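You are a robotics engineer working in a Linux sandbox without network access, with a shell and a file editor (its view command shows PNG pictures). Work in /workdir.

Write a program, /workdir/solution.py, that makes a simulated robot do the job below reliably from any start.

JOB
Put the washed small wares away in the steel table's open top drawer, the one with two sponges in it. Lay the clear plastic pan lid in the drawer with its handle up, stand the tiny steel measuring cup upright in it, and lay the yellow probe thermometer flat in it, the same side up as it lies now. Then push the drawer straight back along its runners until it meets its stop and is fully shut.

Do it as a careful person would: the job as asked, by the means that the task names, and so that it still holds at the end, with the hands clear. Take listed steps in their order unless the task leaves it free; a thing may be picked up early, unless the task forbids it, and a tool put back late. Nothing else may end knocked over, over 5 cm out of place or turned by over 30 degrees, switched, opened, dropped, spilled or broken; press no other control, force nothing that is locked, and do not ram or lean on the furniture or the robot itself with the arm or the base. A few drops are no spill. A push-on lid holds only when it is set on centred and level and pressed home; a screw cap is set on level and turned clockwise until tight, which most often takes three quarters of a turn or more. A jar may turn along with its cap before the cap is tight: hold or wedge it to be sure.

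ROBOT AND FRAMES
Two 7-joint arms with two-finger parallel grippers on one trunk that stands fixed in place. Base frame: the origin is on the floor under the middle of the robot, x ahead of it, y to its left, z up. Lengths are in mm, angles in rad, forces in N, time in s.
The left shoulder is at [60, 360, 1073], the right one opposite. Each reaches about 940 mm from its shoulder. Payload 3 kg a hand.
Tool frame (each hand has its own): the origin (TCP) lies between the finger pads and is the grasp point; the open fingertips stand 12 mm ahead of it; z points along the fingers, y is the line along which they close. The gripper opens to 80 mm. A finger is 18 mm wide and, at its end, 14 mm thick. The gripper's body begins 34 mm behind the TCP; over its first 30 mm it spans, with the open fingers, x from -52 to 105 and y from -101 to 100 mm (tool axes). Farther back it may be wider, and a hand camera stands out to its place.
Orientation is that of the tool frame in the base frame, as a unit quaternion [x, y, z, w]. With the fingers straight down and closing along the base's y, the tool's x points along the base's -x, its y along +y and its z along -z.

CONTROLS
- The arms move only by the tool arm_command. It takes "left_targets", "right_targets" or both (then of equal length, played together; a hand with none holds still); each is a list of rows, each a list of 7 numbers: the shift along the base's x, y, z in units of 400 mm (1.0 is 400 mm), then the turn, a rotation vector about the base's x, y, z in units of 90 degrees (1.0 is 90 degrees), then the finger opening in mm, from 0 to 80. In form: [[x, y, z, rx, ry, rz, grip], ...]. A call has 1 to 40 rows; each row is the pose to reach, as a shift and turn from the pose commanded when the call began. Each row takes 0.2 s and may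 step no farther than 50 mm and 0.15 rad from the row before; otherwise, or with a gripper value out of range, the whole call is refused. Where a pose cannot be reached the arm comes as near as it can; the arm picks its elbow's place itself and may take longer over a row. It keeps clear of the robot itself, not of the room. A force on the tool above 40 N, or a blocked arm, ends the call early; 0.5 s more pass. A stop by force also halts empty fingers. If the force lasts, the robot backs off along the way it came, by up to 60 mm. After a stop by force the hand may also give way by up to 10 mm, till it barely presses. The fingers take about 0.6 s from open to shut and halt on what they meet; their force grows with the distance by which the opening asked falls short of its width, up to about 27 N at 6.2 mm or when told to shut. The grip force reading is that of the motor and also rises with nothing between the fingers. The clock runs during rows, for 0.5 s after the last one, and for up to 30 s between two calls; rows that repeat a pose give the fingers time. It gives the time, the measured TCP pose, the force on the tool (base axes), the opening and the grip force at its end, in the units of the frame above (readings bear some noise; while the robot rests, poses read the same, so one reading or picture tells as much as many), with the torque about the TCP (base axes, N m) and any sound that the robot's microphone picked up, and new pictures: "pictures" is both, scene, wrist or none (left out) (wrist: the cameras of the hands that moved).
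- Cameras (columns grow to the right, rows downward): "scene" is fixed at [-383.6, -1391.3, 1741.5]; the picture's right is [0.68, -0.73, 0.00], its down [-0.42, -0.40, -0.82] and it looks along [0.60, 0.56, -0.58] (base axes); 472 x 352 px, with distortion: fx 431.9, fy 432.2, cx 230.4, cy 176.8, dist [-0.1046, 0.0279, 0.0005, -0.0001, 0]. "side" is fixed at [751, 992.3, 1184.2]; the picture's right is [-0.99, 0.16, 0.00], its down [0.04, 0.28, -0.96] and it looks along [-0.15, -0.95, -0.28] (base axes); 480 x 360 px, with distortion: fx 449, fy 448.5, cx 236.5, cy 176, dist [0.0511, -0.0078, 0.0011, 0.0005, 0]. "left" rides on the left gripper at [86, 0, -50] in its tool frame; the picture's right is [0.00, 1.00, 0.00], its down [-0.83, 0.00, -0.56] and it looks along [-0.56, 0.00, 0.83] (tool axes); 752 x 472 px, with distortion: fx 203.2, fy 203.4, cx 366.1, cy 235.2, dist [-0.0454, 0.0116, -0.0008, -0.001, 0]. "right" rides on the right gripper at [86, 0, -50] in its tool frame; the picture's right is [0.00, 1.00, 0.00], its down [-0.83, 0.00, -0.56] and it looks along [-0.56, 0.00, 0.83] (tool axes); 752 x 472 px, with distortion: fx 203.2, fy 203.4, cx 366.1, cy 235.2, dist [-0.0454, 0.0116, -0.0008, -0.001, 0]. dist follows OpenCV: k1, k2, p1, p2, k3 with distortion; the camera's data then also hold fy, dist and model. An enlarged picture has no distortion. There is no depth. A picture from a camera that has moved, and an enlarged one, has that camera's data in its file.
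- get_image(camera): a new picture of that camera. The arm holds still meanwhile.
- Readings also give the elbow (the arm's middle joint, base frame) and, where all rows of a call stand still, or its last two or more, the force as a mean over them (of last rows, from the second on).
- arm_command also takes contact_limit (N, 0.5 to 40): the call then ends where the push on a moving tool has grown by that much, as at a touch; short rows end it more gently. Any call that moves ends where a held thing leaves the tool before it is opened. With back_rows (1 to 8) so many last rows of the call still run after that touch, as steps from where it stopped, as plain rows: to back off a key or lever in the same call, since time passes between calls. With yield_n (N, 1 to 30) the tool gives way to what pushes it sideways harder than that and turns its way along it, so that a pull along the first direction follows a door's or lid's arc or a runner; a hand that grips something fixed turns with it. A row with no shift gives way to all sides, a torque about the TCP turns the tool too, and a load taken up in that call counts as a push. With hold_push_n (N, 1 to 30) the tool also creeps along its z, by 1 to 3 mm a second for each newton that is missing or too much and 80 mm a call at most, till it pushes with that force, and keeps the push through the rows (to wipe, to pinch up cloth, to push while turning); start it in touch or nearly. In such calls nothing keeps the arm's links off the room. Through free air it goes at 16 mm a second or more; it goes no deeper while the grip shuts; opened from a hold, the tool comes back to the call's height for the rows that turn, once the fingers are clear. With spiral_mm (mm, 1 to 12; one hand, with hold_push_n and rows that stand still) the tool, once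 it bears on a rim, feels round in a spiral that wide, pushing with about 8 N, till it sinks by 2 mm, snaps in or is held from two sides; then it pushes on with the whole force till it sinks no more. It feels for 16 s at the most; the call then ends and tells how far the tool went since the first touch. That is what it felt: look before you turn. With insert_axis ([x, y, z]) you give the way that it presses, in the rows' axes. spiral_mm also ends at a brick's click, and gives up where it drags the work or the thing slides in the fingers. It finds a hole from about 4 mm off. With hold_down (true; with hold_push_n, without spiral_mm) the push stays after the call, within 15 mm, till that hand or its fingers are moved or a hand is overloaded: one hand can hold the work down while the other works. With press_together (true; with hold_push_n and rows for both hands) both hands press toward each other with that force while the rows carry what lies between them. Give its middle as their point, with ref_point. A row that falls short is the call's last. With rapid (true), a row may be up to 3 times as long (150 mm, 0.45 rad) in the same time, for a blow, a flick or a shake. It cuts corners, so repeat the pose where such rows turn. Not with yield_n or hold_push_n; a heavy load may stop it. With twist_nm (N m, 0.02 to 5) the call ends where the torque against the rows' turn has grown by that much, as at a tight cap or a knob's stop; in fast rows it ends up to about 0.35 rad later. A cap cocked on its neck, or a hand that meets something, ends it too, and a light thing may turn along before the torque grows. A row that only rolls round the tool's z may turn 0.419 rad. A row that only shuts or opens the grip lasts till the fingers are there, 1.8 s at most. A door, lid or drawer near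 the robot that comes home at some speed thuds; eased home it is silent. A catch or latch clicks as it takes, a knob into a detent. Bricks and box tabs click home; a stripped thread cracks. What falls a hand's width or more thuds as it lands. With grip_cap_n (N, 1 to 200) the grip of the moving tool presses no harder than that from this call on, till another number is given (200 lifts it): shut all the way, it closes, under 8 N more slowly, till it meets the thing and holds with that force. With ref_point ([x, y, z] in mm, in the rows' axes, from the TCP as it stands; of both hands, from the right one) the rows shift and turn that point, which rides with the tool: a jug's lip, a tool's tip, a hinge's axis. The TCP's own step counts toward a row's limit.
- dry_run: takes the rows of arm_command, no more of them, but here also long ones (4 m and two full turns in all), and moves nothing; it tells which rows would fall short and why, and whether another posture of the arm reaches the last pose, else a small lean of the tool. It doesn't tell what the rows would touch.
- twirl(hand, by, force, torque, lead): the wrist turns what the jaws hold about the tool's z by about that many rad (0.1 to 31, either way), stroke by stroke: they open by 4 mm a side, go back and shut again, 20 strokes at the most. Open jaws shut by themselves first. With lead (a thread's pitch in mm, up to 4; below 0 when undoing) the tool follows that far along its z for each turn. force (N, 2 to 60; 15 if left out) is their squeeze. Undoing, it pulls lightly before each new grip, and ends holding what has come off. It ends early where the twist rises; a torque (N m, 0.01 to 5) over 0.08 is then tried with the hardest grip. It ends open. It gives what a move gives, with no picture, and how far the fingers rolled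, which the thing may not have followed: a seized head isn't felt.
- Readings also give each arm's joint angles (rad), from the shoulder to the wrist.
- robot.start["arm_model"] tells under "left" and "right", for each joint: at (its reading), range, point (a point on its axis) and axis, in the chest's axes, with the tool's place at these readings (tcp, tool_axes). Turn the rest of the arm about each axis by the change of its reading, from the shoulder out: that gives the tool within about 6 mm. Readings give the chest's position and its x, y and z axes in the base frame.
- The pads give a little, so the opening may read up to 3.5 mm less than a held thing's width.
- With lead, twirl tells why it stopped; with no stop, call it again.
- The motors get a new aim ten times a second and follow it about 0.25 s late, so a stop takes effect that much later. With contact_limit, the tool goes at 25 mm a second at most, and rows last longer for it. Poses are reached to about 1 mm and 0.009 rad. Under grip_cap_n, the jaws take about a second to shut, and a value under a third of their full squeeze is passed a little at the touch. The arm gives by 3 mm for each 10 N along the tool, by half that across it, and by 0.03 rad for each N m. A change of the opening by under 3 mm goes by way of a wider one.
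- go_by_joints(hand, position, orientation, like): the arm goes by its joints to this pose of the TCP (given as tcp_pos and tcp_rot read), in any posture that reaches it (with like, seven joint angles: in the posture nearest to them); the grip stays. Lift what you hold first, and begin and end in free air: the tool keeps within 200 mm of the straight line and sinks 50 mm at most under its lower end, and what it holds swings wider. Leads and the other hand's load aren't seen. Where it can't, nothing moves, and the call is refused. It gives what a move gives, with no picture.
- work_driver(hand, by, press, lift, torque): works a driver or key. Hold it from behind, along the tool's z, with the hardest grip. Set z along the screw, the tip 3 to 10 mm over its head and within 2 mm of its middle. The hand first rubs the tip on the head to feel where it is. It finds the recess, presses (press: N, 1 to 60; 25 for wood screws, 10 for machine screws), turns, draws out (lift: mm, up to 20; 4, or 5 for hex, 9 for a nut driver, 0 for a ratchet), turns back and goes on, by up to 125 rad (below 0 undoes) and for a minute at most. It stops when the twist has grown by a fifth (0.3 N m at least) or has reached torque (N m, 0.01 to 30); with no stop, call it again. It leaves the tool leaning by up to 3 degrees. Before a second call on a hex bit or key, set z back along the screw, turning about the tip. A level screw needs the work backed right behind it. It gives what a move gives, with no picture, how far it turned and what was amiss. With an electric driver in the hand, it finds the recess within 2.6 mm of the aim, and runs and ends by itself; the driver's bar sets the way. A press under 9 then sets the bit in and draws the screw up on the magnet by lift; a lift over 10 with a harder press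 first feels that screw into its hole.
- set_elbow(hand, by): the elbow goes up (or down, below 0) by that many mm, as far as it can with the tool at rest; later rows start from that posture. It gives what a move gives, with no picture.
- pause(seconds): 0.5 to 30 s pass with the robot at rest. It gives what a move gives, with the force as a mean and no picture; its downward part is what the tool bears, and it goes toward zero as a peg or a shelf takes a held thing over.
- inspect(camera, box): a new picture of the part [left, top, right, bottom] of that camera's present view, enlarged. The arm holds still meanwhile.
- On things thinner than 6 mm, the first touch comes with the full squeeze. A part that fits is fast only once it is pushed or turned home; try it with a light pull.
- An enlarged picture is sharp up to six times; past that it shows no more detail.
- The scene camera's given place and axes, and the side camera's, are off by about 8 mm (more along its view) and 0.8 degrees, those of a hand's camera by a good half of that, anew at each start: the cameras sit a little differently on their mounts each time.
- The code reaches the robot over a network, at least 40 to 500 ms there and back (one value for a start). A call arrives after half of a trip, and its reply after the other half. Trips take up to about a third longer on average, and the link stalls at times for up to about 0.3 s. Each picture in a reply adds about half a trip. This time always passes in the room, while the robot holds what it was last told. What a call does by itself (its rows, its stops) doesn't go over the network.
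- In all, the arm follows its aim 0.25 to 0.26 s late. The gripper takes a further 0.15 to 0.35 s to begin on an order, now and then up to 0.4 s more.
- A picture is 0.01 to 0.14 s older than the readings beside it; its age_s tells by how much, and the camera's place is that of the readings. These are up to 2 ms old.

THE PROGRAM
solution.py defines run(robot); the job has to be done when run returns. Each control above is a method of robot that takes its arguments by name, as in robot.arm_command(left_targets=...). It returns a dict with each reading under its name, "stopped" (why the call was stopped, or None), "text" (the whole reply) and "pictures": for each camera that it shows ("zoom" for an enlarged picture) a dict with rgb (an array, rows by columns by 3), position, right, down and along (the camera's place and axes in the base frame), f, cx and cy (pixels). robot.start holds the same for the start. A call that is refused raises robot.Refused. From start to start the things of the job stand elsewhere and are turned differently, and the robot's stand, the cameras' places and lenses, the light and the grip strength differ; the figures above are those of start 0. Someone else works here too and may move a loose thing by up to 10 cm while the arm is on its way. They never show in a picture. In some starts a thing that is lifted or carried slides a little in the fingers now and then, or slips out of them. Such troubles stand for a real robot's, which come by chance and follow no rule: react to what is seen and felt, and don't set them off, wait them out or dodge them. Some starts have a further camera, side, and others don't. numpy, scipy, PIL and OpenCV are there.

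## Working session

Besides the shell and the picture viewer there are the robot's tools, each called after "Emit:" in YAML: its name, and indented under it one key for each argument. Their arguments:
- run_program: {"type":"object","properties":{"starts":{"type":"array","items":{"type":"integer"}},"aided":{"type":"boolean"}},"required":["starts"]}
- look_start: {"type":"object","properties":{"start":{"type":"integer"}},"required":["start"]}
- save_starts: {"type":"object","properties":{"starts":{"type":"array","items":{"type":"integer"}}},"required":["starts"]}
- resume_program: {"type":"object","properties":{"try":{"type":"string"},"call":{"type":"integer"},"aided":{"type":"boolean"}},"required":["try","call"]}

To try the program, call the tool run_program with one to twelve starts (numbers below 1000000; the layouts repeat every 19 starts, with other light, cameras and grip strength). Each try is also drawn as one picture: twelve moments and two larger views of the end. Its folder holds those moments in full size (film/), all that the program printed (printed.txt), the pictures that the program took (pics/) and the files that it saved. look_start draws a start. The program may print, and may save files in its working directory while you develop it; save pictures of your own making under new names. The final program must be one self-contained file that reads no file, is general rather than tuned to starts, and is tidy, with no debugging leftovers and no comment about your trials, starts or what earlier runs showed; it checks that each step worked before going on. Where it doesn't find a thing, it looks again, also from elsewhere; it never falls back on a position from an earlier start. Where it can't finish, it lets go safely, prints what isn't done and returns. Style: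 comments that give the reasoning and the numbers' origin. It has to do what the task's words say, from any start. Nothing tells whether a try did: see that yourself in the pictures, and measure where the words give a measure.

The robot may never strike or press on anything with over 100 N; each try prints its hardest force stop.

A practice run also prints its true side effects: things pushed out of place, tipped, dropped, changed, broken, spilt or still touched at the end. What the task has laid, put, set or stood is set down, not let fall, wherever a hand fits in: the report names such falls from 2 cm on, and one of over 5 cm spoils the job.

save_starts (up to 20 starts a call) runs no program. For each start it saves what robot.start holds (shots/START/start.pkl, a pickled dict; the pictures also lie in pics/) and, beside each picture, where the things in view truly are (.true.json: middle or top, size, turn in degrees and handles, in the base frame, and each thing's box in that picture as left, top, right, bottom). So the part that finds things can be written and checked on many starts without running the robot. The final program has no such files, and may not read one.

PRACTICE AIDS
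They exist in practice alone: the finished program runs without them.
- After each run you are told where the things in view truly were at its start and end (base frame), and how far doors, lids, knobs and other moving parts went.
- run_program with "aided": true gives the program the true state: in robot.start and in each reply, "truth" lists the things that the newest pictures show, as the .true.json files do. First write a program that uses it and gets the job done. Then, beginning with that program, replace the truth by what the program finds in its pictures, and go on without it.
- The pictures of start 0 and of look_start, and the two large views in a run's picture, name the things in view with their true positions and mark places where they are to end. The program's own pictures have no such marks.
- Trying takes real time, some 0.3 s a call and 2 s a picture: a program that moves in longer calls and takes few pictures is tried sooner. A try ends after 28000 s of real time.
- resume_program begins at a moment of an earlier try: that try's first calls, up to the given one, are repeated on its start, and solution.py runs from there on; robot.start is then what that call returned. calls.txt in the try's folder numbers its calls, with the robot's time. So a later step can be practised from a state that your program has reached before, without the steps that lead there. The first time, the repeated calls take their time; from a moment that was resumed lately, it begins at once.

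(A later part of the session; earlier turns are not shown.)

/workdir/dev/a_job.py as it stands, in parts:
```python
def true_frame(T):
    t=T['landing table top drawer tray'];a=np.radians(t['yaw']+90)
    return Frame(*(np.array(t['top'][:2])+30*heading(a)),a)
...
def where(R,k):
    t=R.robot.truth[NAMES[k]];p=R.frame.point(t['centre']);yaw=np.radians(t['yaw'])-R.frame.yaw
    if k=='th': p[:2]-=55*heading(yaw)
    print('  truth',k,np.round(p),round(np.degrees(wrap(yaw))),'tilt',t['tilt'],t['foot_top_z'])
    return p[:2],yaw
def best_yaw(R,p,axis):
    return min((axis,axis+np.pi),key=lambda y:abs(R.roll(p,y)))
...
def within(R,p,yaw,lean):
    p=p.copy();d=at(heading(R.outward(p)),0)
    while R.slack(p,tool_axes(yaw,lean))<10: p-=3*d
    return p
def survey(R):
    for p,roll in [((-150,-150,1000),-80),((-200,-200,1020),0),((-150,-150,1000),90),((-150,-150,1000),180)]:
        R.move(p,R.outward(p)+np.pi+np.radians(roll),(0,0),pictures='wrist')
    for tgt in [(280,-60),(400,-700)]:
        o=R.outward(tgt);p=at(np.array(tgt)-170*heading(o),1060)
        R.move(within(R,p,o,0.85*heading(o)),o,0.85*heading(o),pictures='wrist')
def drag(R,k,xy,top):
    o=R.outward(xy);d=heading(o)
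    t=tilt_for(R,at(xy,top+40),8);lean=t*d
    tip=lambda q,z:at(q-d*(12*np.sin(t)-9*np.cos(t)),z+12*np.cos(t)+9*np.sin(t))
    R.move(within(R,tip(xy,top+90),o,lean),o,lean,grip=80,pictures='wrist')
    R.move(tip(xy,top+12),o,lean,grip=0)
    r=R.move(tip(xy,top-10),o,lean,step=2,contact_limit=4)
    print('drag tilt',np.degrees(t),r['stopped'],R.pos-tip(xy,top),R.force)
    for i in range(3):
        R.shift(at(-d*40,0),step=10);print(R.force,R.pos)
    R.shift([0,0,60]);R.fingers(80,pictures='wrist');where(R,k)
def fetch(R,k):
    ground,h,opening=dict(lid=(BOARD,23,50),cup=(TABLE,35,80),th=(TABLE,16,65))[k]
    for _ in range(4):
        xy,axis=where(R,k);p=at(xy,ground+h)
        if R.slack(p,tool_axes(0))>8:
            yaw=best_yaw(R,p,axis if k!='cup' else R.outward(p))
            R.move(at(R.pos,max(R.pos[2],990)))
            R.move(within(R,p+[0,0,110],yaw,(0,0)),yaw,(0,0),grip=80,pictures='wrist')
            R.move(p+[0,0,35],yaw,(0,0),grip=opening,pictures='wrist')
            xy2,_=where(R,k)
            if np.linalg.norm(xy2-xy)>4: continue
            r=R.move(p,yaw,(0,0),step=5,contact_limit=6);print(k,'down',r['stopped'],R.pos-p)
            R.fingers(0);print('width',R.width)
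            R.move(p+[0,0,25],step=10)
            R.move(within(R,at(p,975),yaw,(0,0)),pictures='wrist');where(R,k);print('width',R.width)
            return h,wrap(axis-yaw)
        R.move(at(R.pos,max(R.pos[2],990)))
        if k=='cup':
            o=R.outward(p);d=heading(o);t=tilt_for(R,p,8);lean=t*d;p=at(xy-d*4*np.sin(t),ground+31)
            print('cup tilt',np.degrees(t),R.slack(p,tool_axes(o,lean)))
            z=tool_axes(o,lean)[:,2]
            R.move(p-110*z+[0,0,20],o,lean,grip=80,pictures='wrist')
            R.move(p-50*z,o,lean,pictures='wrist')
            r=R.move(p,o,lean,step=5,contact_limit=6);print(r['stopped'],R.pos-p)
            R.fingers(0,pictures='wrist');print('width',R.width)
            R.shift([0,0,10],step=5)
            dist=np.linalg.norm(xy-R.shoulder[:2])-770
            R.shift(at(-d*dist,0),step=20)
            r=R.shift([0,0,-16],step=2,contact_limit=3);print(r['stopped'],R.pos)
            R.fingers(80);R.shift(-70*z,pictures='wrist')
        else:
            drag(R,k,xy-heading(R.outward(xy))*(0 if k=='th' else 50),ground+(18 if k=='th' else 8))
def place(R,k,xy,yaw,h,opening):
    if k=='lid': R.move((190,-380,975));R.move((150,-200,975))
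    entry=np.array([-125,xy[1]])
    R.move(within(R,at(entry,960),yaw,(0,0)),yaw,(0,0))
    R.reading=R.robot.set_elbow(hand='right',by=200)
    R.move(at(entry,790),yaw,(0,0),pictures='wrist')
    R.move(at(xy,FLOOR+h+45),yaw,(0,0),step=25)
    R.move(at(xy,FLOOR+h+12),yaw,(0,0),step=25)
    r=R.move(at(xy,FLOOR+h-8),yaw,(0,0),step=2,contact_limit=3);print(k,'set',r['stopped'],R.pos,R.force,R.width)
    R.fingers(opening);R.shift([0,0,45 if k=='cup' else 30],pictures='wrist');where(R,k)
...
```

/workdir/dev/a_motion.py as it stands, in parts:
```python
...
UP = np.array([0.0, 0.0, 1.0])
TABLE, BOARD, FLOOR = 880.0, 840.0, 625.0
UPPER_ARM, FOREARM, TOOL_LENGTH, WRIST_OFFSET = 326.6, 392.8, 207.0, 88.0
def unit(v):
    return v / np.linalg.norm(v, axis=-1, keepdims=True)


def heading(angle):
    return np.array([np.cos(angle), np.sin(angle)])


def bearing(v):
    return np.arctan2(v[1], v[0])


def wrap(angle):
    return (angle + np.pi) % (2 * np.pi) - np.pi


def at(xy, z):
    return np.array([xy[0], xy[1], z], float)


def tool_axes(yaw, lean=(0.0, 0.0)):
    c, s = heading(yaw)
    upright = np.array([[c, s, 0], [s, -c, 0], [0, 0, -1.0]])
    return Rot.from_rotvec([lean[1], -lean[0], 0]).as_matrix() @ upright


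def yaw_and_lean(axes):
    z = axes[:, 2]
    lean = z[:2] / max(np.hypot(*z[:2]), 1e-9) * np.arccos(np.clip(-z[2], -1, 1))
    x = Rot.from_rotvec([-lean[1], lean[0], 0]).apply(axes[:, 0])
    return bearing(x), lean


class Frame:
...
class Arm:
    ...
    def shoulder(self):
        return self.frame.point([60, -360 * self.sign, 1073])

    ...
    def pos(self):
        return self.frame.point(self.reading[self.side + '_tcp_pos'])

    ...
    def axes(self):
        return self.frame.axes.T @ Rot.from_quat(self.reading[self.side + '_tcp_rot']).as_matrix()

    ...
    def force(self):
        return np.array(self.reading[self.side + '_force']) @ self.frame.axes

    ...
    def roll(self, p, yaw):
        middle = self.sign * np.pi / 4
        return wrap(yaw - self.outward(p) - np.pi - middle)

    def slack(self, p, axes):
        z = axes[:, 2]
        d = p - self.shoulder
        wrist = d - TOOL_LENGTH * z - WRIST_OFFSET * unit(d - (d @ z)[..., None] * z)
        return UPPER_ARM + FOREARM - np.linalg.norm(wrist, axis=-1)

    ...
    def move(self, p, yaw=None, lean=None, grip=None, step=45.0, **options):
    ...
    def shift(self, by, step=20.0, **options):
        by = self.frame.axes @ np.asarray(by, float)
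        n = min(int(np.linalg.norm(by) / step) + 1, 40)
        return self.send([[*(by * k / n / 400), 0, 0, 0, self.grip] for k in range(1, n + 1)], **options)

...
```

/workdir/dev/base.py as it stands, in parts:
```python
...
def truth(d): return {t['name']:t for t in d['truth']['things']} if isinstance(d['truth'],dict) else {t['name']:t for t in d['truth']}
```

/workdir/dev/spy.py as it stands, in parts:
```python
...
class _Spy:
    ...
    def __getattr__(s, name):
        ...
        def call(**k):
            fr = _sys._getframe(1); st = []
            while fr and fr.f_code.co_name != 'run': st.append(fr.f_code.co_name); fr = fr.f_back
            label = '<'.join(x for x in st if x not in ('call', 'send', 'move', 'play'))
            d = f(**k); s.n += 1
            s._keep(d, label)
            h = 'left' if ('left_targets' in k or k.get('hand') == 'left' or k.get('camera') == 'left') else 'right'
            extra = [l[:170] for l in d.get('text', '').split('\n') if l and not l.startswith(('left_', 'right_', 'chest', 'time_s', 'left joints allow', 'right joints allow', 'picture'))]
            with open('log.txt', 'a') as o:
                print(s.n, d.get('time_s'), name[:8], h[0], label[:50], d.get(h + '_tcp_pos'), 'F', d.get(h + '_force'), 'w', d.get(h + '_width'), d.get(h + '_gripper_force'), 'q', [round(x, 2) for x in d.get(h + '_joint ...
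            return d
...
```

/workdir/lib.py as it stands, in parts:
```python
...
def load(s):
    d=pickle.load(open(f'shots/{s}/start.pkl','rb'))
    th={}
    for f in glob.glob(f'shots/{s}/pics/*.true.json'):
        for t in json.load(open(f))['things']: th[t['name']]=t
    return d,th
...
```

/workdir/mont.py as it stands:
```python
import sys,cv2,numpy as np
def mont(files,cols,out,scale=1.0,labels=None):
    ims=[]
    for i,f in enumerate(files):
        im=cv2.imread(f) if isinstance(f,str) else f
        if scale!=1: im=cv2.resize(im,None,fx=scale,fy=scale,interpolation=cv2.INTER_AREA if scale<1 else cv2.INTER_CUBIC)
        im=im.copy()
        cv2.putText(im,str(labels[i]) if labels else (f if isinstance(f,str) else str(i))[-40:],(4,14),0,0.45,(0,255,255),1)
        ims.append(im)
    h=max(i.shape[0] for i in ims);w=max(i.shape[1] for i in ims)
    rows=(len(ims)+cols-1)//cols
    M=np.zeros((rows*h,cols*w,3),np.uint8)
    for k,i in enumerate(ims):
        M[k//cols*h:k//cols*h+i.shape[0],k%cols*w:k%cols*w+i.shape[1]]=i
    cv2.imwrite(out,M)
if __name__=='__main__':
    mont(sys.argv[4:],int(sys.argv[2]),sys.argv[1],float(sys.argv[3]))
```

View /workdir/runs/007_start5/film.png

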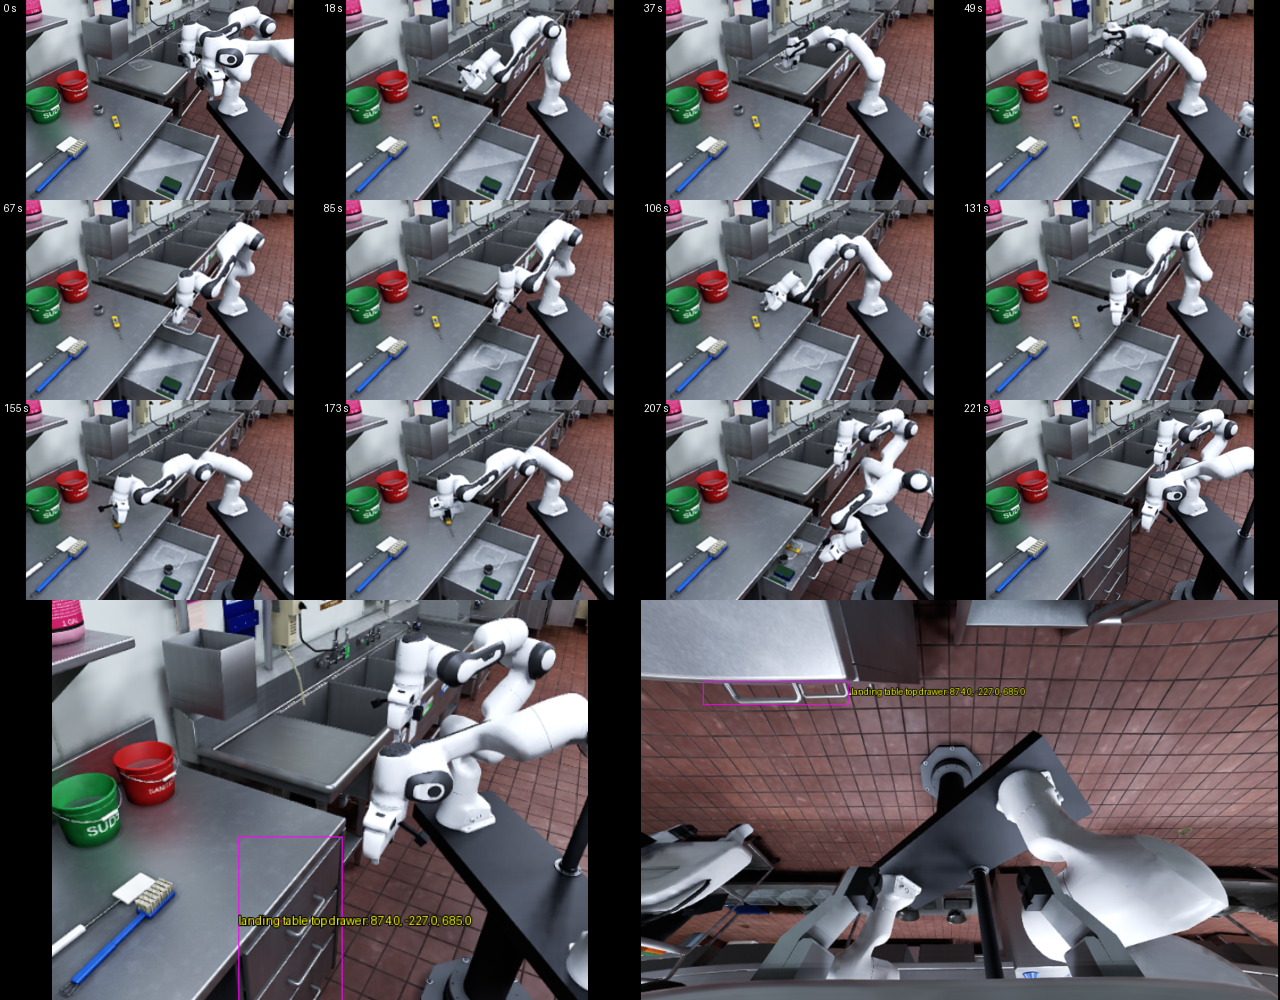

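```bash
cd /workdir; sed -n '24,39p' runs/007_start5/log.txt | cut -c1-190;  sed -n '59,67p' runs/007_start5/log.txt | cut -c1-190; cat > dev/e3.py <<'E'
def run(robot):
    L=Arm(robot,'left');a=np.radians(-45);L.frame=Frame(*(np.array([712,-65])+30*heading(a)),a);L.grip=0
    print(L.pos)
    for i in range(9):
        r=L.shift([5,0,0],step=1.3,contact_limit=8,pictures='scene')
        print(r['time_s'],L.pos.round(1),L.force.round(1),r['stopped'],robot.truth['landing table top drawer']['now'],'thud' in r['text'])
        if r['stopped']: break
    for i in range(4):
        r=L.shift([1,0,0],step=0.4);r=L.reading=robot.pause(seconds=0.5);print(L.pos.round(1),L.force.round(1),r['stopped'],'thud' in r['text'])
E
cat dev/a_motion.py dev/e3.py dev/spy.py > solution.py; sed -n 100,104p runs/007_start5/calls.txt
```

```text
24 58.9 arm_comm r fetch [499.7, -970.6, 974.8] F [-0.3, 0.2, -1.6] w 9.2 42.0 q [-0.42, 0.96, -0.9, 1.15, 0.72, 1.33, -0.02] E [296.5, -535.2, 1212.0]
25 61.9 arm_comm r place [599.8, -490.7, 975.4] F [0.5, 0.8, -1.4] w 9.0 42.4 q [1.0, 0.47, -1.31, 2.13, 0.56, 0.96, 0.6] E [216.5, -266.3, 1343.5]
26 63.6 arm_comm r place [698.9, -332.0, 974.9] F [0.1, 0.1, 0.5] w 9.0 41.9 q [0.95, 0.67, -1.08, 1.79, 0.66, 1.1, 0.86] E [248.1, -216.8, 1296.0]
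27 65.7 arm_comm r place [555.8, -86.9, 958.9] F [0.5, -0.5, -0.9] w 9.0 41.7 q [1.58, 0.44, -1.14, 2.1, 0.51, 0.92, 0.94] E [131.5, -192.7, 1345.3]
28 67.0 set_elbo r place [555.5, -86.6, 958.5] F [0.0, -0.4, -1.6] w 9.0 42.2 q [1.39, 0.31, -0.92, 2.12, 0.34, 0.86, 1.06] E [149.0, -229.7, 1357.9] right hand out of reach, approached as f
29 68.6 arm_comm r place [556.7, -86.1, 790.4] F [-0.6, -0.2, -1.2] w 8.9 41.8 q [1.13, 0.65, -0.6, 2.1, 0.67, 0.58, 0.85] E [208.1, -156.6, 1283.2]
30 70.7 arm_comm r place [597.9, -126.0, 693.5] F [-0.4, -0.2, -0.7] w 8.9 41.9 q [0.9, 0.9, -0.44, 1.92, 0.77, 0.5, 0.68] E [269.6, -150.2, 1211.3]
31 71.7 arm_comm r place [597.2, -124.5, 660.8] F [-0.6, -0.1, -0.1] w 8.9 42.3 q [0.88, 0.99, -0.41, 1.86, 0.82, 0.47, 0.67] E [276.7, -143.3, 1184.4]
32 73.3 arm_comm r place [597.2, -124.9, 656.7] F [0.5, -0.8, 0.6] w 8.9 41.3 q [0.87, 0.99, -0.41, 1.86, 0.82, 0.46, 0.67] E [285.2, -145.0, 1183.0] stopped in row 4 (right hand): the force
33 75.2 arm_comm r fingers<place [597.2, -124.8, 656.7] F [-0.3, 0.2, -0.4] w 49.5 0.1 q [0.87, 0.99, -0.41, 1.86, 0.82, 0.46, 0.67] E [285.2, -145.0, 1183.0]
34 76.3 arm_comm r shift<place [598.0, -125.4, 686.5] F [-0.2, 0.4, -0.2] w 49.5 0.1 q [0.9, 0.92, -0.44, 1.91, 0.79, 0.49, 0.68] E [273.6, -148.4, 1202.5]
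35 77.7 arm_comm r  [521.6, -51.1, 680.6] F [0.4, -1.3, -0.4] w 49.5 0.1 q [1.02, 0.87, -0.36, 2.0, 0.84, 0.44, 0.78] E [237.2, -127.2, 1219.8]
36 80.3 arm_comm r  [523.7, -49.8, 649.9] F [0.5, 0.0, 0.0] w 49.5 0.1 q [0.98, 0.94, -0.32, 1.94, 0.85, 0.42, 0.76] E [249.9, -122.4, 1196.7] the right forearm leant on something, up to 19 
37 81.4 arm_comm r  [525.9, -52.6, 649.1] F [0.0, 0.2, -0.2] w 49.5 0.0 q [0.97, 0.95, -0.32, 1.94, 0.85, 0.42, 0.75] E [254.2, -125.5, 1192.0] the right forearm leant on something, up to 12
38 82.5 arm_comm r  [559.9, -88.2, 699.2] F [0.4, 0.8, -0.7] w 79.6 0.1 q [0.99, 0.85, -0.43, 1.99, 0.77, 0.46, 0.77] E [247.3, -139.4, 1224.9] stops so far: 2
39 84.5 arm_comm r  [557.6, -85.4, 960.0] F [-0.2, 1.0, 0.0] w 79.6 0.0 q [1.32, 0.29, -0.84, 2.11, 0.28, 0.85, 1.09] E [153.8, -240.2, 1359.0] stops so far: 2
59 130.6 arm_comm r place [691.6, -112.8, 965.3] F [0.0, 0.2, -0.5] w 57.7 40.0 q [0.12, 0.52, 0.3, 1.64, -0.18, 1.01, -2.3] E [278.5, -306.9, 1310.6] stops so far: 2
60 133.1 arm_comm r place [634.6, -8.2, 960.2] F [0.3, 0.1, -0.2] w 57.1 37.5 q [0.12, 0.55, 0.5, 1.67, -0.3, 1.01, -3.2] E [277.7, -290.5, 1308.3] stops so far: 2
61 134.3 set_elbo r place [634.7, -8.6, 960.1] F [0.0, -0.9, -0.3] w 57.1 37.5 q [0.32, 0.5, 0.26, 1.68, -0.15, 0.98, -3.29] E [264.6, -266.3, 1310.7] right hand out of reach, approached as 
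62 136.0 arm_comm r place [632.6, -8.2, 790.6] F [-0.3, -0.1, -1.3] w 56.6 36.1 q [0.36, 0.78, 0.21, 1.69, -0.23, 0.69, -3.25] E [315.7, -246.3, 1242.1] stops so far: 2
63 137.6 arm_comm r place [646.7, -18.9, 704.9] F [0.0, 0.3, 0.1] w 56.6 36.7 q [0.36, 0.98, 0.18, 1.57, -0.27, 0.62, -3.24] E [346.0, -235.0, 1177.8] stops so far: 2
64 138.8 arm_comm r place [644.8, -19.6, 671.9] F [-0.2, -0.2, 0.6] w 56.6 36.6 q [0.36, 1.06, 0.18, 1.53, -0.28, 0.58, -3.23] E [350.2, -233.8, 1157.8] stops so far: 2
65 141.0 arm_comm r place [644.6, -18.4, 660.2] F [0.0, 0.2, -0.1] w 56.6 36.8 q [0.38, 1.09, 0.16, 1.5, -0.26, 0.57, -3.25] E [351.3, -231.1, 1147.4] stops so far: 2 stopped in row 8 (right
66 142.7 arm_comm r fingers<place [644.6, -18.5, 660.2] F [-0.3, 0.4, -0.3] w 79.8 0.1 q [0.38, 1.09, 0.16, 1.51, -0.26, 0.56, -3.26] E [352.4, -229.0, 1145.9] stops so far: 2
67 144.0 arm_comm r shift<place [644.9, -18.2, 704.8] F [-0.5, -0.6, -0.1] w 79.8 0.1 q [0.36, 0.98, 0.18, 1.58, -0.26, 0.6, -3.25] E [343.5, -236.0, 1182.2] stops so far: 2
100 206.6 s arm_command
101 207.7 s arm_command
102 211.2 s arm_command
103 216.4 s arm_command
104 218.3 s arm_command
```

Emit:
resume_program:
  try: "007_start5"
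  call: 102
  aided: true

```text
start 5: the program ran to its end; ended at 236 s after 17 calls; force stops 0; side effects: landing drawer1 is still touched; probe doesn't lie flat; picture: runs/008_start5/film.png
truly, at the start (base frame, mm): clear pan lid middle [564.0, -1056.0, 852.0], turned 110.0 degrees; landing table top drawer tray top [712.0, -65.0, 625.0], turned -135.0 degrees; tiny measuring cup middle [991.0, -373.0, 900.0], turned -98.0 degrees; probe thermometer middle [903.0, -191.0, 889.0], turned 92.0 degrees; landing table top drawer middle [641.0, 6.0, 685.0], slid to 330.0 (shut 0.0, open 440.0)
truly, at the end (base frame, mm): clear pan lid middle [831.0, -358.0, 636.0], turned 135.0 degrees; tiny measuring cup middle [878.0, -249.0, 644.0], turned 120.0 degrees; probe thermometer middle [755.0, -275.0, 643.0], turned 139.0 degrees; landing table top drawer middle [874.0, -227.0, 685.0], slid to -0.0 (shut 0.0, open 440.0); sponge middle [898.0, -148.0, 641.0]; sponge middle [969.0, -78.0, 641.0]; landing table middle drawer middle [874.0, -227.0, 453.0], slid to -0.0 (shut 0.0, open 440.0)
truly, parts that move: landing table top drawer slides from 0 (shut) to 440 (open) mm: 330 at the start, -0 to 330 on the way, -0 at the end; sanitizer pail bail turns from 0 (shut) to 220 (open) degrees: -0 at the start, -0 to -0 on the way, -0 at the end; landing table middle drawer slides from 0 (shut) to 440 (open) mm: -0 at the start, -0 to -0 on the way, -0 at the end; suds pail bail turns from 0 (shut) to 220 (open) degrees: -0 at the start, -0 to -0 on the way, -0 at the end
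[-49.02117241 -60.31620844 769.5       ]
212.7 [-45.7 -60.2 768.9] [-4.5 -0.1  0.7] None 36.1 False
214.3 [-41.  -60.2 769. ] [-2.6  1.1 -0.7] None 31.4 False
215.9 [-36.1 -60.1 769.1] [-4.5 -1.  -1. ] None 26.2 False
217.5 [-31.1 -60.5 769.1] [-4.5 -0.4 -0.8] None 21.4 False
219.1 [-25.9 -60.4 769. ] [-3.6 -0.8 -0.6] None 16.3 False
220.8 [-21.3 -60.2 769.2] [-2.9 -0.8 -1.5] None 11.9 False
222.4 [-15.9 -60.1 768.9] [-3.6 -0.4  0.2] None 6.4 False
224.0 [-11.5 -60.2 769.4] [-3.9 -0.8 -0.6] None 1.8 False
225.5 [ -9.7 -59.9 769.8] [-0.5 -0.6  0.2] stopped in row 3 (left hand): the force on the tool changed by as much as was asked; the commanded pose now lies on the row's line, as far along as the tool got -0.0 True
[ -9.6 -60.1 769.5] [-5.  -0.8  0.2] None False
[ -9.6 -60.1 769.5] [-6.1 -1.3  0.4] None False
[ -9.6 -60.1 769.5] [-10.3  -1.4   2.4] None False
[ -9.6 -60.1 769.5] [-12.9  -2.3   2.7] None False
```

```bash
cd /workdir; cat > show.py <<'E'
import sys,glob,json
from mont import mont
r=sys.argv[1];fs=sorted(glob.glob(f'runs/{r}*/view_*.png'))
sel=[int(x) for x in sys.argv[4:]]
fs=[f for f in fs if not sel or int(f.split('view_')[1][:3]) in sel]
mont(fs,int(sys.argv[2]),'v/a.png',float(sys.argv[3]),[f.split('view_')[1][:3]+' c'+str(json.load(open(f[:-3]+'json'))['call'])+' '+json.load(open(f[:-3]+'json'))['label'][:30] for f in fs])
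E
python3 show.py 007 4 0.62 4 5 6 7 8 9 10 12 13 14 15 16 19 20 21 26 27 28 33 34
```

```text
(no output)
```

View /workdir/v/a.png

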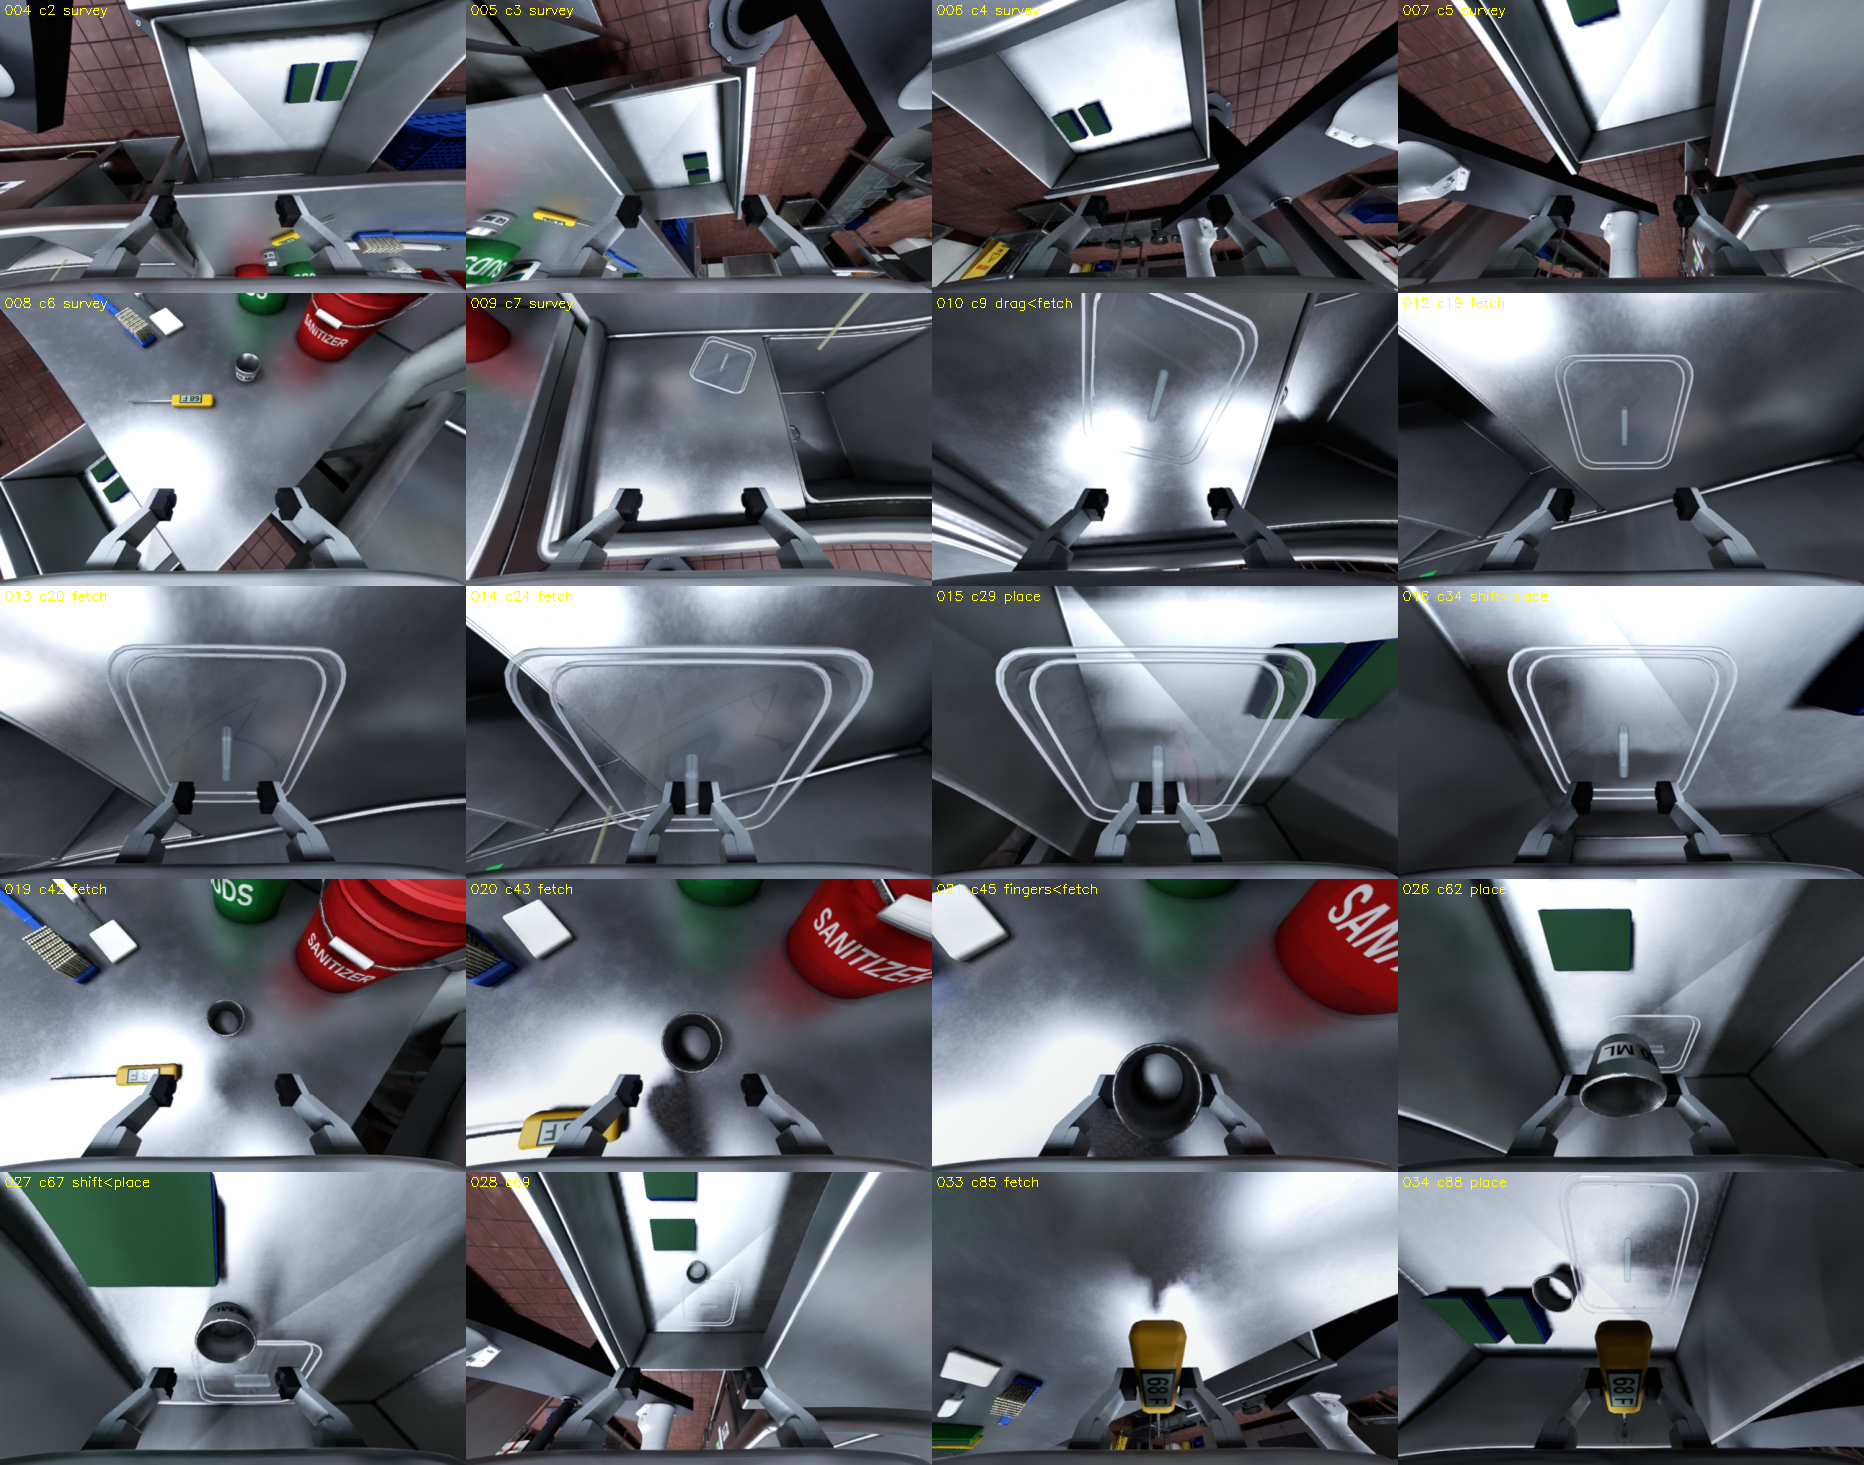

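```bash
cd /workdir; cat >> dev/a_motion.py <<'E'

    def raise_elbow(self):
        p = np.array(self.reading[self.side + '_tcp_pos']) - [60, -360 * self.sign, 1073]
        reach, height = np.hypot(*p[:2]) - WRIST_OFFSET, p[2] + TOOL_LENGTH
        span = np.hypot(reach, height)
        at_shoulder, at_wrist = elbow_angles(span)
        upper = np.pi / 2 - np.arctan2(height, reach) - at_shoulder - 0.255
        fore = np.pi / 2 - np.arctan2(height, reach) + at_wrist + 0.212
        turn = -self.sign * self.roll(self.pos, yaw_and_lean(self.axes)[0]) - np.pi / 4
        like = [self.sign * bearing(p), upper, 0.0, fore - upper, 0.0, np.pi - fore, turn]
        self.reading = self.robot.go_by_joints(hand=self.side, position=list(self.reading[self.side + '_tcp_pos']),
                                               orientation=list(self.reading[self.side + '_tcp_rot']), like=[float(q) for q in like])


def elbow_angles(span):
    cosines = [(a * a + span ** 2 - b * b) / (2 * a * span) for a, b in ((UPPER_ARM, FOREARM), (FOREARM, UPPER_ARM))]
    return np.arccos(np.clip(cosines, -1, 1))


HAND_BALLS = np.array(
    [(x, y, z, 10) for x in (-22, 22) for y in (-92, -46, 0, 46, 92) for z in (-44, -90)]
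    + [(-45, y, z, 8) for y in (-10, 10) for z in (-46, -72)] + [(88, 0, -65, 22)]
    + [(x, y, -125, 22) for x in (-20, 20) for y in (-68, 68)]
    + [(0, 0, z, 46) for z in range(-130, -260, -20)], float)
WRIST_BALLS = np.array([(-10, 0, 50), (20, 0, 52), (50, 0, 52), (75, 0, 52), (95, 0, 37), (90, 40, 40),
                        (90, 80, 35), (85, 120, 35), (80, 160, 35), (0, 220, 58), (0, 300, 58)], float)


def arm_balls(shoulder, points, axes, opening):
    fingers = [(0, s * (opening / 2 + y), z, r) for s in (-1, 1) for y, z, r in ((7, 3, 9), (12, -12, 10), (18, -26, 11))]
    hand = np.vstack([HAND_BALLS, fingers])
    z = axes[:, 2]
    d = points - shoulder
    out = unit(d - (d @ z)[:, None] * z)
    wrist = points - TOOL_LENGTH * z - WRIST_OFFSET * out
    back = unit(shoulder - wrist)
    rise = elbow_angles(np.linalg.norm(shoulder - wrist, axis=1))[1][:, None] + 0.212
    forearm = back * np.cos(rise) + unit(UP - back[:, 2:] * back) * np.sin(rise)
    links = wrist[:, None] + WRIST_BALLS[:, :1] * np.cross(out, z)[:, None] + WRIST_BALLS[:, 1:2] * forearm[:, None]
    return (np.concatenate([points[:, None] + hand[:, :3] @ axes.T, links], 1),
            np.concatenate([hand[:, 3], WRIST_BALLS[:, 2]]))


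def block(u0, u1, v0, v1, z0, z1):
    return ((u0 + u1) / 2, (v0 + v1) / 2, 0.0, (u1 - u0) / 2, (v1 - v0) / 2, 0.0, z0, z1)


def clearance(centres, radii, blocks):
    least = np.full(centres.shape[:-2], np.inf)
    for u, v, yaw, half_u, half_v, rounding, z0, z1 in blocks:
        c, s = heading(yaw)
        du, dv, z = centres[..., 0] - u, centres[..., 1] - v, centres[..., 2]
        side = np.hypot(np.maximum(abs(c * du + s * dv) - half_u + rounding, 0),
                        np.maximum(abs(c * dv - s * du) - half_v + rounding, 0)) - rounding
        gap = np.hypot(np.maximum(side, 0), np.maximum(np.maximum(z0 - z, z - z1), 0)) - radii
        least = np.minimum(least, gap.min(-1))
    return least
E
cat > dev/patch1.py <<'E'
s=open('dev/a_job.py').read()
s=s[:s.index('def place(')]
s=s.replace("    print('  truth',k,np.round(p),round(np.degrees(wrap(yaw))),'tilt',t['tilt'],t['foot_top_z'])\n","    note('  truth',k,np.round(p),round(np.degrees(wrap(yaw))),'tilt',t['tilt'],t['foot_top_z'])\n").replace('print(','note(')
s=s.replace("(-150,-150,1000)","(-150,-130,1040)").replace("(-200,-200,1020)","(-180,-160,1040)")
s=s.replace("""    for i in range(3):
        R.shift(at(-d*40,0),step=10);note(R.force,R.pos)""","""    R.shift([0,0,-1.2]);note(R.force)
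    R.shift(at(-d*(np.linalg.norm(xy-R.shoulder[:2])+(50 if k=='lid' else 0)-765),0),step=10);note(R.force,R.pos)""")
s=s.replace("p=at(xy-d*4*np.sin(t),ground+31)","p=at(xy-d*4*np.sin(t),ground+33)").replace("R.shift([0,0,10],step=5)","R.shift(at(-d*6,10),step=5)")
s=s.replace("xy,axis=where(R,k);p=at(xy,ground+h)","xy,axis=where(R,k);p=at(xy,ground+h)\n        if k=='lid':\n            yaw=best_yaw(R,p,axis);p[:2]+=10*heading(yaw)")
s=s.replace("return h,wrap(axis-yaw)","if R.width<3: print('lost',k);R.fingers(80,pictures='wrist');continue\n            return h,wrap(axis-yaw)")
s+='''
def note(*a):
    with open('log.txt','a') as o: print('   #',*[str(x)[:90] for x in a],file=o)
def furniture(out=330):
    f=22-out
    return [block(0,900,-298,1500,840,880),block(22,900,-298,300,800,840),block(f,225,247,256,600,793),block(f,225,-256,-247,600,793),block(f,f+7,-256,256,600,793),block(f-18,f,-280,280,600,823),block(f+88,f+188,40,204,625,657)]
TH=np.array([(s,16) for s in(-34,-17,0,17,34)]+[(s,4) for s in range(60,161,20)],float)
def spots(R,k,h,opening,blocks,rel=0):
    U,V=np.meshgrid(np.arange(-200,-50,7.),np.arange(-200,200,7.));P=np.stack([U.ravel(),V.ravel(),np.full(U.size,FLOOR+h)],1)
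    out=[]
    for yaw in np.radians(np.arange(0,360,30 if k=='th' else 90)):
        A=tool_axes(yaw);m=R.slack(P,A)*2.5
        ok=(m>10)&(abs(np.array([R.roll(p,yaw) for p in P]))<2.55);Q=P[ok];m=m[ok]
        if not len(Q): continue
        C,r=arm_balls(R.shoulder,Q,A,opening)
        if k=='th': I=Q[:,None]*[1,1,0]+np.c_[TH[:,:1]*heading(yaw+rel),np.full(len(TH),FLOOR+5)];ir=TH[:,1]
        else: I=Q[:,None]*[1,1,0]+[0,0,FLOOR+5];ir=np.array([30.])
        C=np.concatenate([C,I],1);r=np.r_[r,ir]
        m=np.minimum(m,clearance(C,r,blocks))
        for up in (60,120,170,215): m=np.minimum(m,clearance(C+[0,0,up],r,blocks[:2]))
        out+=[(mm,q,yaw,c,r) for mm,q,c in zip(m,Q,C) if mm>3]
    out.sort(key=lambda o:-o[0]);return out
def place(R,k,xy,yaw,h,opening):
    entry=np.array([-125,xy[1]]) if k=='lid' else xy
    if k=='lid': R.move((190,-380,975));R.move((150,-200,975))
    R.move(within(R,at(entry,960),yaw,(0,0)),yaw,(0,0))
    R.raise_elbow()
    R.move(at(entry,790),yaw,(0,0),pictures='wrist');where(R,k)
    R.move(at(xy,FLOOR+h+45),yaw,(0,0),step=25)
    R.move(at(xy,FLOOR+h+12),yaw,(0,0),step=25)
    r=R.move(at(xy,FLOOR+h-8),yaw,(0,0),step=2,contact_limit=3,pictures='wrist');note(k,'set',R.pos,R.force,R.width);where(R,k)
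    if R.width<3: print('lost late',k)
    R.fingers(opening);R.shift([0,0,45 if k=='cup' else 30],pictures='wrist');where(R,k)
def run(robot):
    L,R=Arm(robot,'left'),Arm(robot,'right')
    L.move((330,430,1200),np.pi+0.3,(0,0))
    R.frame=L.frame=true_frame(robot.truth);R.reading=L.reading
    survey(R)
    h,_=fetch(R,'lid')
    place(R,'lid',np.array([-66,-122]),np.pi,h,50)
    B=furniture()
    best=max(((min(clearance(*arm_balls(R.shoulder,np.array([[-161,-122,640.]]),tool_axes(np.pi,(l,0)),50),B)[0],2*R.slack(np.array([-161,-122,640.]),tool_axes(np.pi,(l,0))),22)+l,l) for l in np.arange(0,-0.4,-0.02)))
    lean=np.array([best[1],0]);note('lean',best)
    R.move((-161,-122,680),np.pi,lean)
    r=R.move((-161,-122,641),np.pi,lean,step=4,contact_limit=5)
    r=R.move((-62,-122,640),np.pi,(0,0),step=6,contact_limit=8);note('push',R.pos,R.force)
    R.move((-120,-122,700),np.pi,(0,0),grip=80,pictures='wrist');xy,a=where(R,'lid')
    B.append((*xy,a,88,81,20,625,640))
    R.move((-125,-124,960),pictures='wrist')
    h,_=fetch(R,'cup')
    T=spots(R,'th',16,46,B)[:400:4];Cs=spots(R,'cup',h,80,B)[:1500:3]
    TC=np.array([t[3] for t in T]);tm=np.array([t[0] for t in T])
    sc=[min(c[0],np.minimum(tm,clearance(TC,T[0][4],[(*c[1][:2],0,30,30,30,625,665)])).max()) for c in Cs]
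    c=Cs[int(np.argmax(sc))];note('cup spot',max(sc),c[:3])
    place(R,'cup',c[1][:2],c[2],h,80);xy,_=where(R,'cup');B.append((*xy,0,30,30,30,625,665))
    R.move(at(R.pos,960),pictures='wrist')
    h,rel=fetch(R,'th')
    t=spots(R,'th',h,46,B,rel)[0];note('th spot',t[:3],rel)
    place(R,'th',t[1][:2],t[2],h,46)
    R.move(at(R.pos,760),pictures='wrist');R.move(at(R.pos,980),grip=80,pictures='wrist')
    R.move((-100,-450,1150),pictures='wrist')
    L.reading=R.reading
    v=np.clip(L.shoulder[1],-60,60)
    L.move((-360,v,1000),np.pi,(0.2,0),grip=0)
    L.move((-360,v,800),np.pi,(0.2,0),pictures='wrist')
    r=L.move((-300,v,800),np.pi,(0.2,0),step=3,contact_limit=2.5);note('touch',L.pos,L.force)
    r=L.move((-150,v,795),np.pi,(0.9,0),step=8);note(L.pos,L.force)
    r=L.move((-18,v,770),np.pi,(1.05,0),step=8);note(L.pos,L.force)
    r=L.shift((16,0,0),step=0.5,contact_limit=9);note(L.pos,L.force)
    L.shift([-100,0,30]);L.move((-200,v,1000),np.pi,(0,0),grip=80,pictures='wrist')
'''
open('dev/a_job.py','w').write(s)
s=open('dev/spy.py').read()
s=s.replace("l[:170] for l","l[:260].replace('the force on the tool changed by as much as was asked; the commanded pose now lies on the row','TOUCH@').split('@')[0] for l").replace("'picture'))]","'picture', 'stops so far'))]")
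open('dev/spy.py','w').write(s)
E
python3 dev/patch1.py; cat dev/a_motion.py dev/a_job.py dev/spy.py > solution.py
```

```text
(no output)
```

Emit:
run_program:
  starts: [11,16,15]
  aided: true

```text
start 11: the program crashed; ended at 131 s after 68 calls; force stops 0; side effects: measuring cup was dropped, not set down; picture: runs/009_start11/film.png
truly, at the start (base frame, mm): clear pan lid middle [626.0, -588.0, 852.0], turned -96.0 degrees; landing table top drawer tray top [818.0, 111.0, 625.0], turned -135.0 degrees; tiny measuring cup middle [987.0, -308.0, 900.0], turned 115.0 degrees; probe thermometer middle [837.0, -83.0, 889.0], turned -97.0 degrees; landing table top drawer middle [747.0, 183.0, 685.0], slid to 330.0 (shut 0.0, open 440.0)
truly, at the end (base frame, mm): clear pan lid middle [780.0, -19.0, 636.0], turned 135.0 degrees; landing table top drawer tray top [818.0, 111.0, 625.0], turned -135.0 degrees; tiny measuring cup middle [105.0, -277.0, 20.0], turned -117.0 degrees; probe thermometer middle [837.0, -83.0, 889.0], turned -97.0 degrees; landing table top drawer middle [747.0, 183.0, 685.0], slid to 330.0 (shut 0.0, open 440.0)
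truly, parts that move: landing table top drawer slides from 0 (shut) to 440 (open) mm: 330 at the start, 330 to 330 on the way, 330 at the end; sanitizer pail bail turns from 0 (shut) to 220 (open) degrees: -0 at the start, -0 to -0 on the way, -0 at the end; landing table middle drawer slides from 0 (shut) to 440 (open) mm: -0 at the start, -0 to -0 on the way, -0 at the end; suds pail bail turns from 0 (shut) to 220 (open) degrees: -0 at the start, -0 to -0 on the way, -0 at the end
lost cup
lost cup
lost cup
Traceback (most recent call last):
  File "solution.py", line 362, in run
    _run(_Spy(robot))
    ~~~~^^^^^^^^^^^^^
  File "solution.py", line 309, in run
    h,_=fetch(R,'cup')
    ^^^
TypeError: cannot unpack non-iterable NoneType object

start 16: the program ran to its end; ended at 188 s after 81 calls; force stops 0; side effects: none; picture: runs/009_start16/film.png
truly, at the start (base frame, mm): clear pan lid middle [471.0, -983.0, 852.0], turned 69.0 degrees; landing table top drawer tray top [748.0, -101.0, 625.0], turned -135.0 degrees; tiny measuring cup middle [833.0, -327.0, 900.0], turned -1.0 degrees; probe thermometer middle [988.0, -425.0, 889.0], turned -84.0 degrees; landing table top drawer middle [676.0, -29.0, 685.0], slid to 330.0 (shut 0.0, open 440.0)
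truly, at the end (base frame, mm): clear pan lid middle [830.0, -374.0, 636.0], turned -47.0 degrees; tiny measuring cup middle [991.0, -271.0, 644.0], turned -59.0 degrees; probe thermometer middle [843.0, -254.0, 633.0], turned 164.0 degrees; landing table top drawer middle [910.0, -263.0, 685.0], slid to -0.0 (shut 0.0, open 440.0)
truly, parts that move: landing table top drawer slides from 0 (shut) to 440 (open) mm: 330 at the start, -0 to 330 on the way, -0 at the end; sanitizer pail bail turns from 0 (shut) to 220 (open) degrees: -0 at the start, -0 to -0 on the way, -0 at the end; landing table middle drawer slides from 0 (shut) to 440 (open) mm: -0 at the start, -0 to -0 on the way, -0 at the end; suds pail bail turns from 0 (shut) to 220 (open) degrees: -0 at the start, -0 to -0 on the way, -0 at the end
lost late lid

start 15: the program ran to its end; ended at 239 s after 105 calls; force stops 1, the hardest at 58 N; side effects: none; picture: runs/009_start15/film.png
truly, at the start (base frame, mm): clear pan lid middle [830.0, -700.0, 852.0], turned 144.0 degrees; landing table top drawer tray top [550.0, 108.0, 625.0], turned -90.0 degrees; tiny measuring cup middle [834.0, -56.0, 900.0], turned 86.0 degrees; probe thermometer middle [668.0, -108.0, 889.0], turned 70.0 degrees; landing table top drawer middle [449.0, 107.0, 685.0], slid to 330.0 (shut 0.0, open 440.0); pot brush middle [780.0, 527.0, 902.0], turned -87.0 degrees
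truly, at the end (base frame, mm): clear pan lid middle [593.0, -15.0, 636.0], turned 180.0 degrees; landing table top drawer tray top [525.0, 108.0, 625.0], turned -90.0 degrees; tiny measuring cup middle [475.0, 104.0, 644.0], turned 65.0 degrees; probe thermometer middle [389.0, -5.0, 633.0], turned -150.0 degrees; landing table top drawer middle [424.0, 107.0, 685.0], slid to 354.9 (shut 0.0, open 440.0); sponge middle [385.0, 180.0, 641.0]; sponge middle [385.0, 280.0, 641.0]
truly, parts that move: landing table top drawer slides from 0 (shut) to 440 (open) mm: 330 at the start, 330 to 354.9 on the way, 354.9 at the end; sanitizer pail bail turns from 0 (shut) to 220 (open) degrees: -0 at the start, -0 to -0 on the way, -0 at the end; landing table middle drawer slides from 0 (shut) to 440 (open) mm: -0 at the start, -0 to -0 on the way, -0 at the end
```

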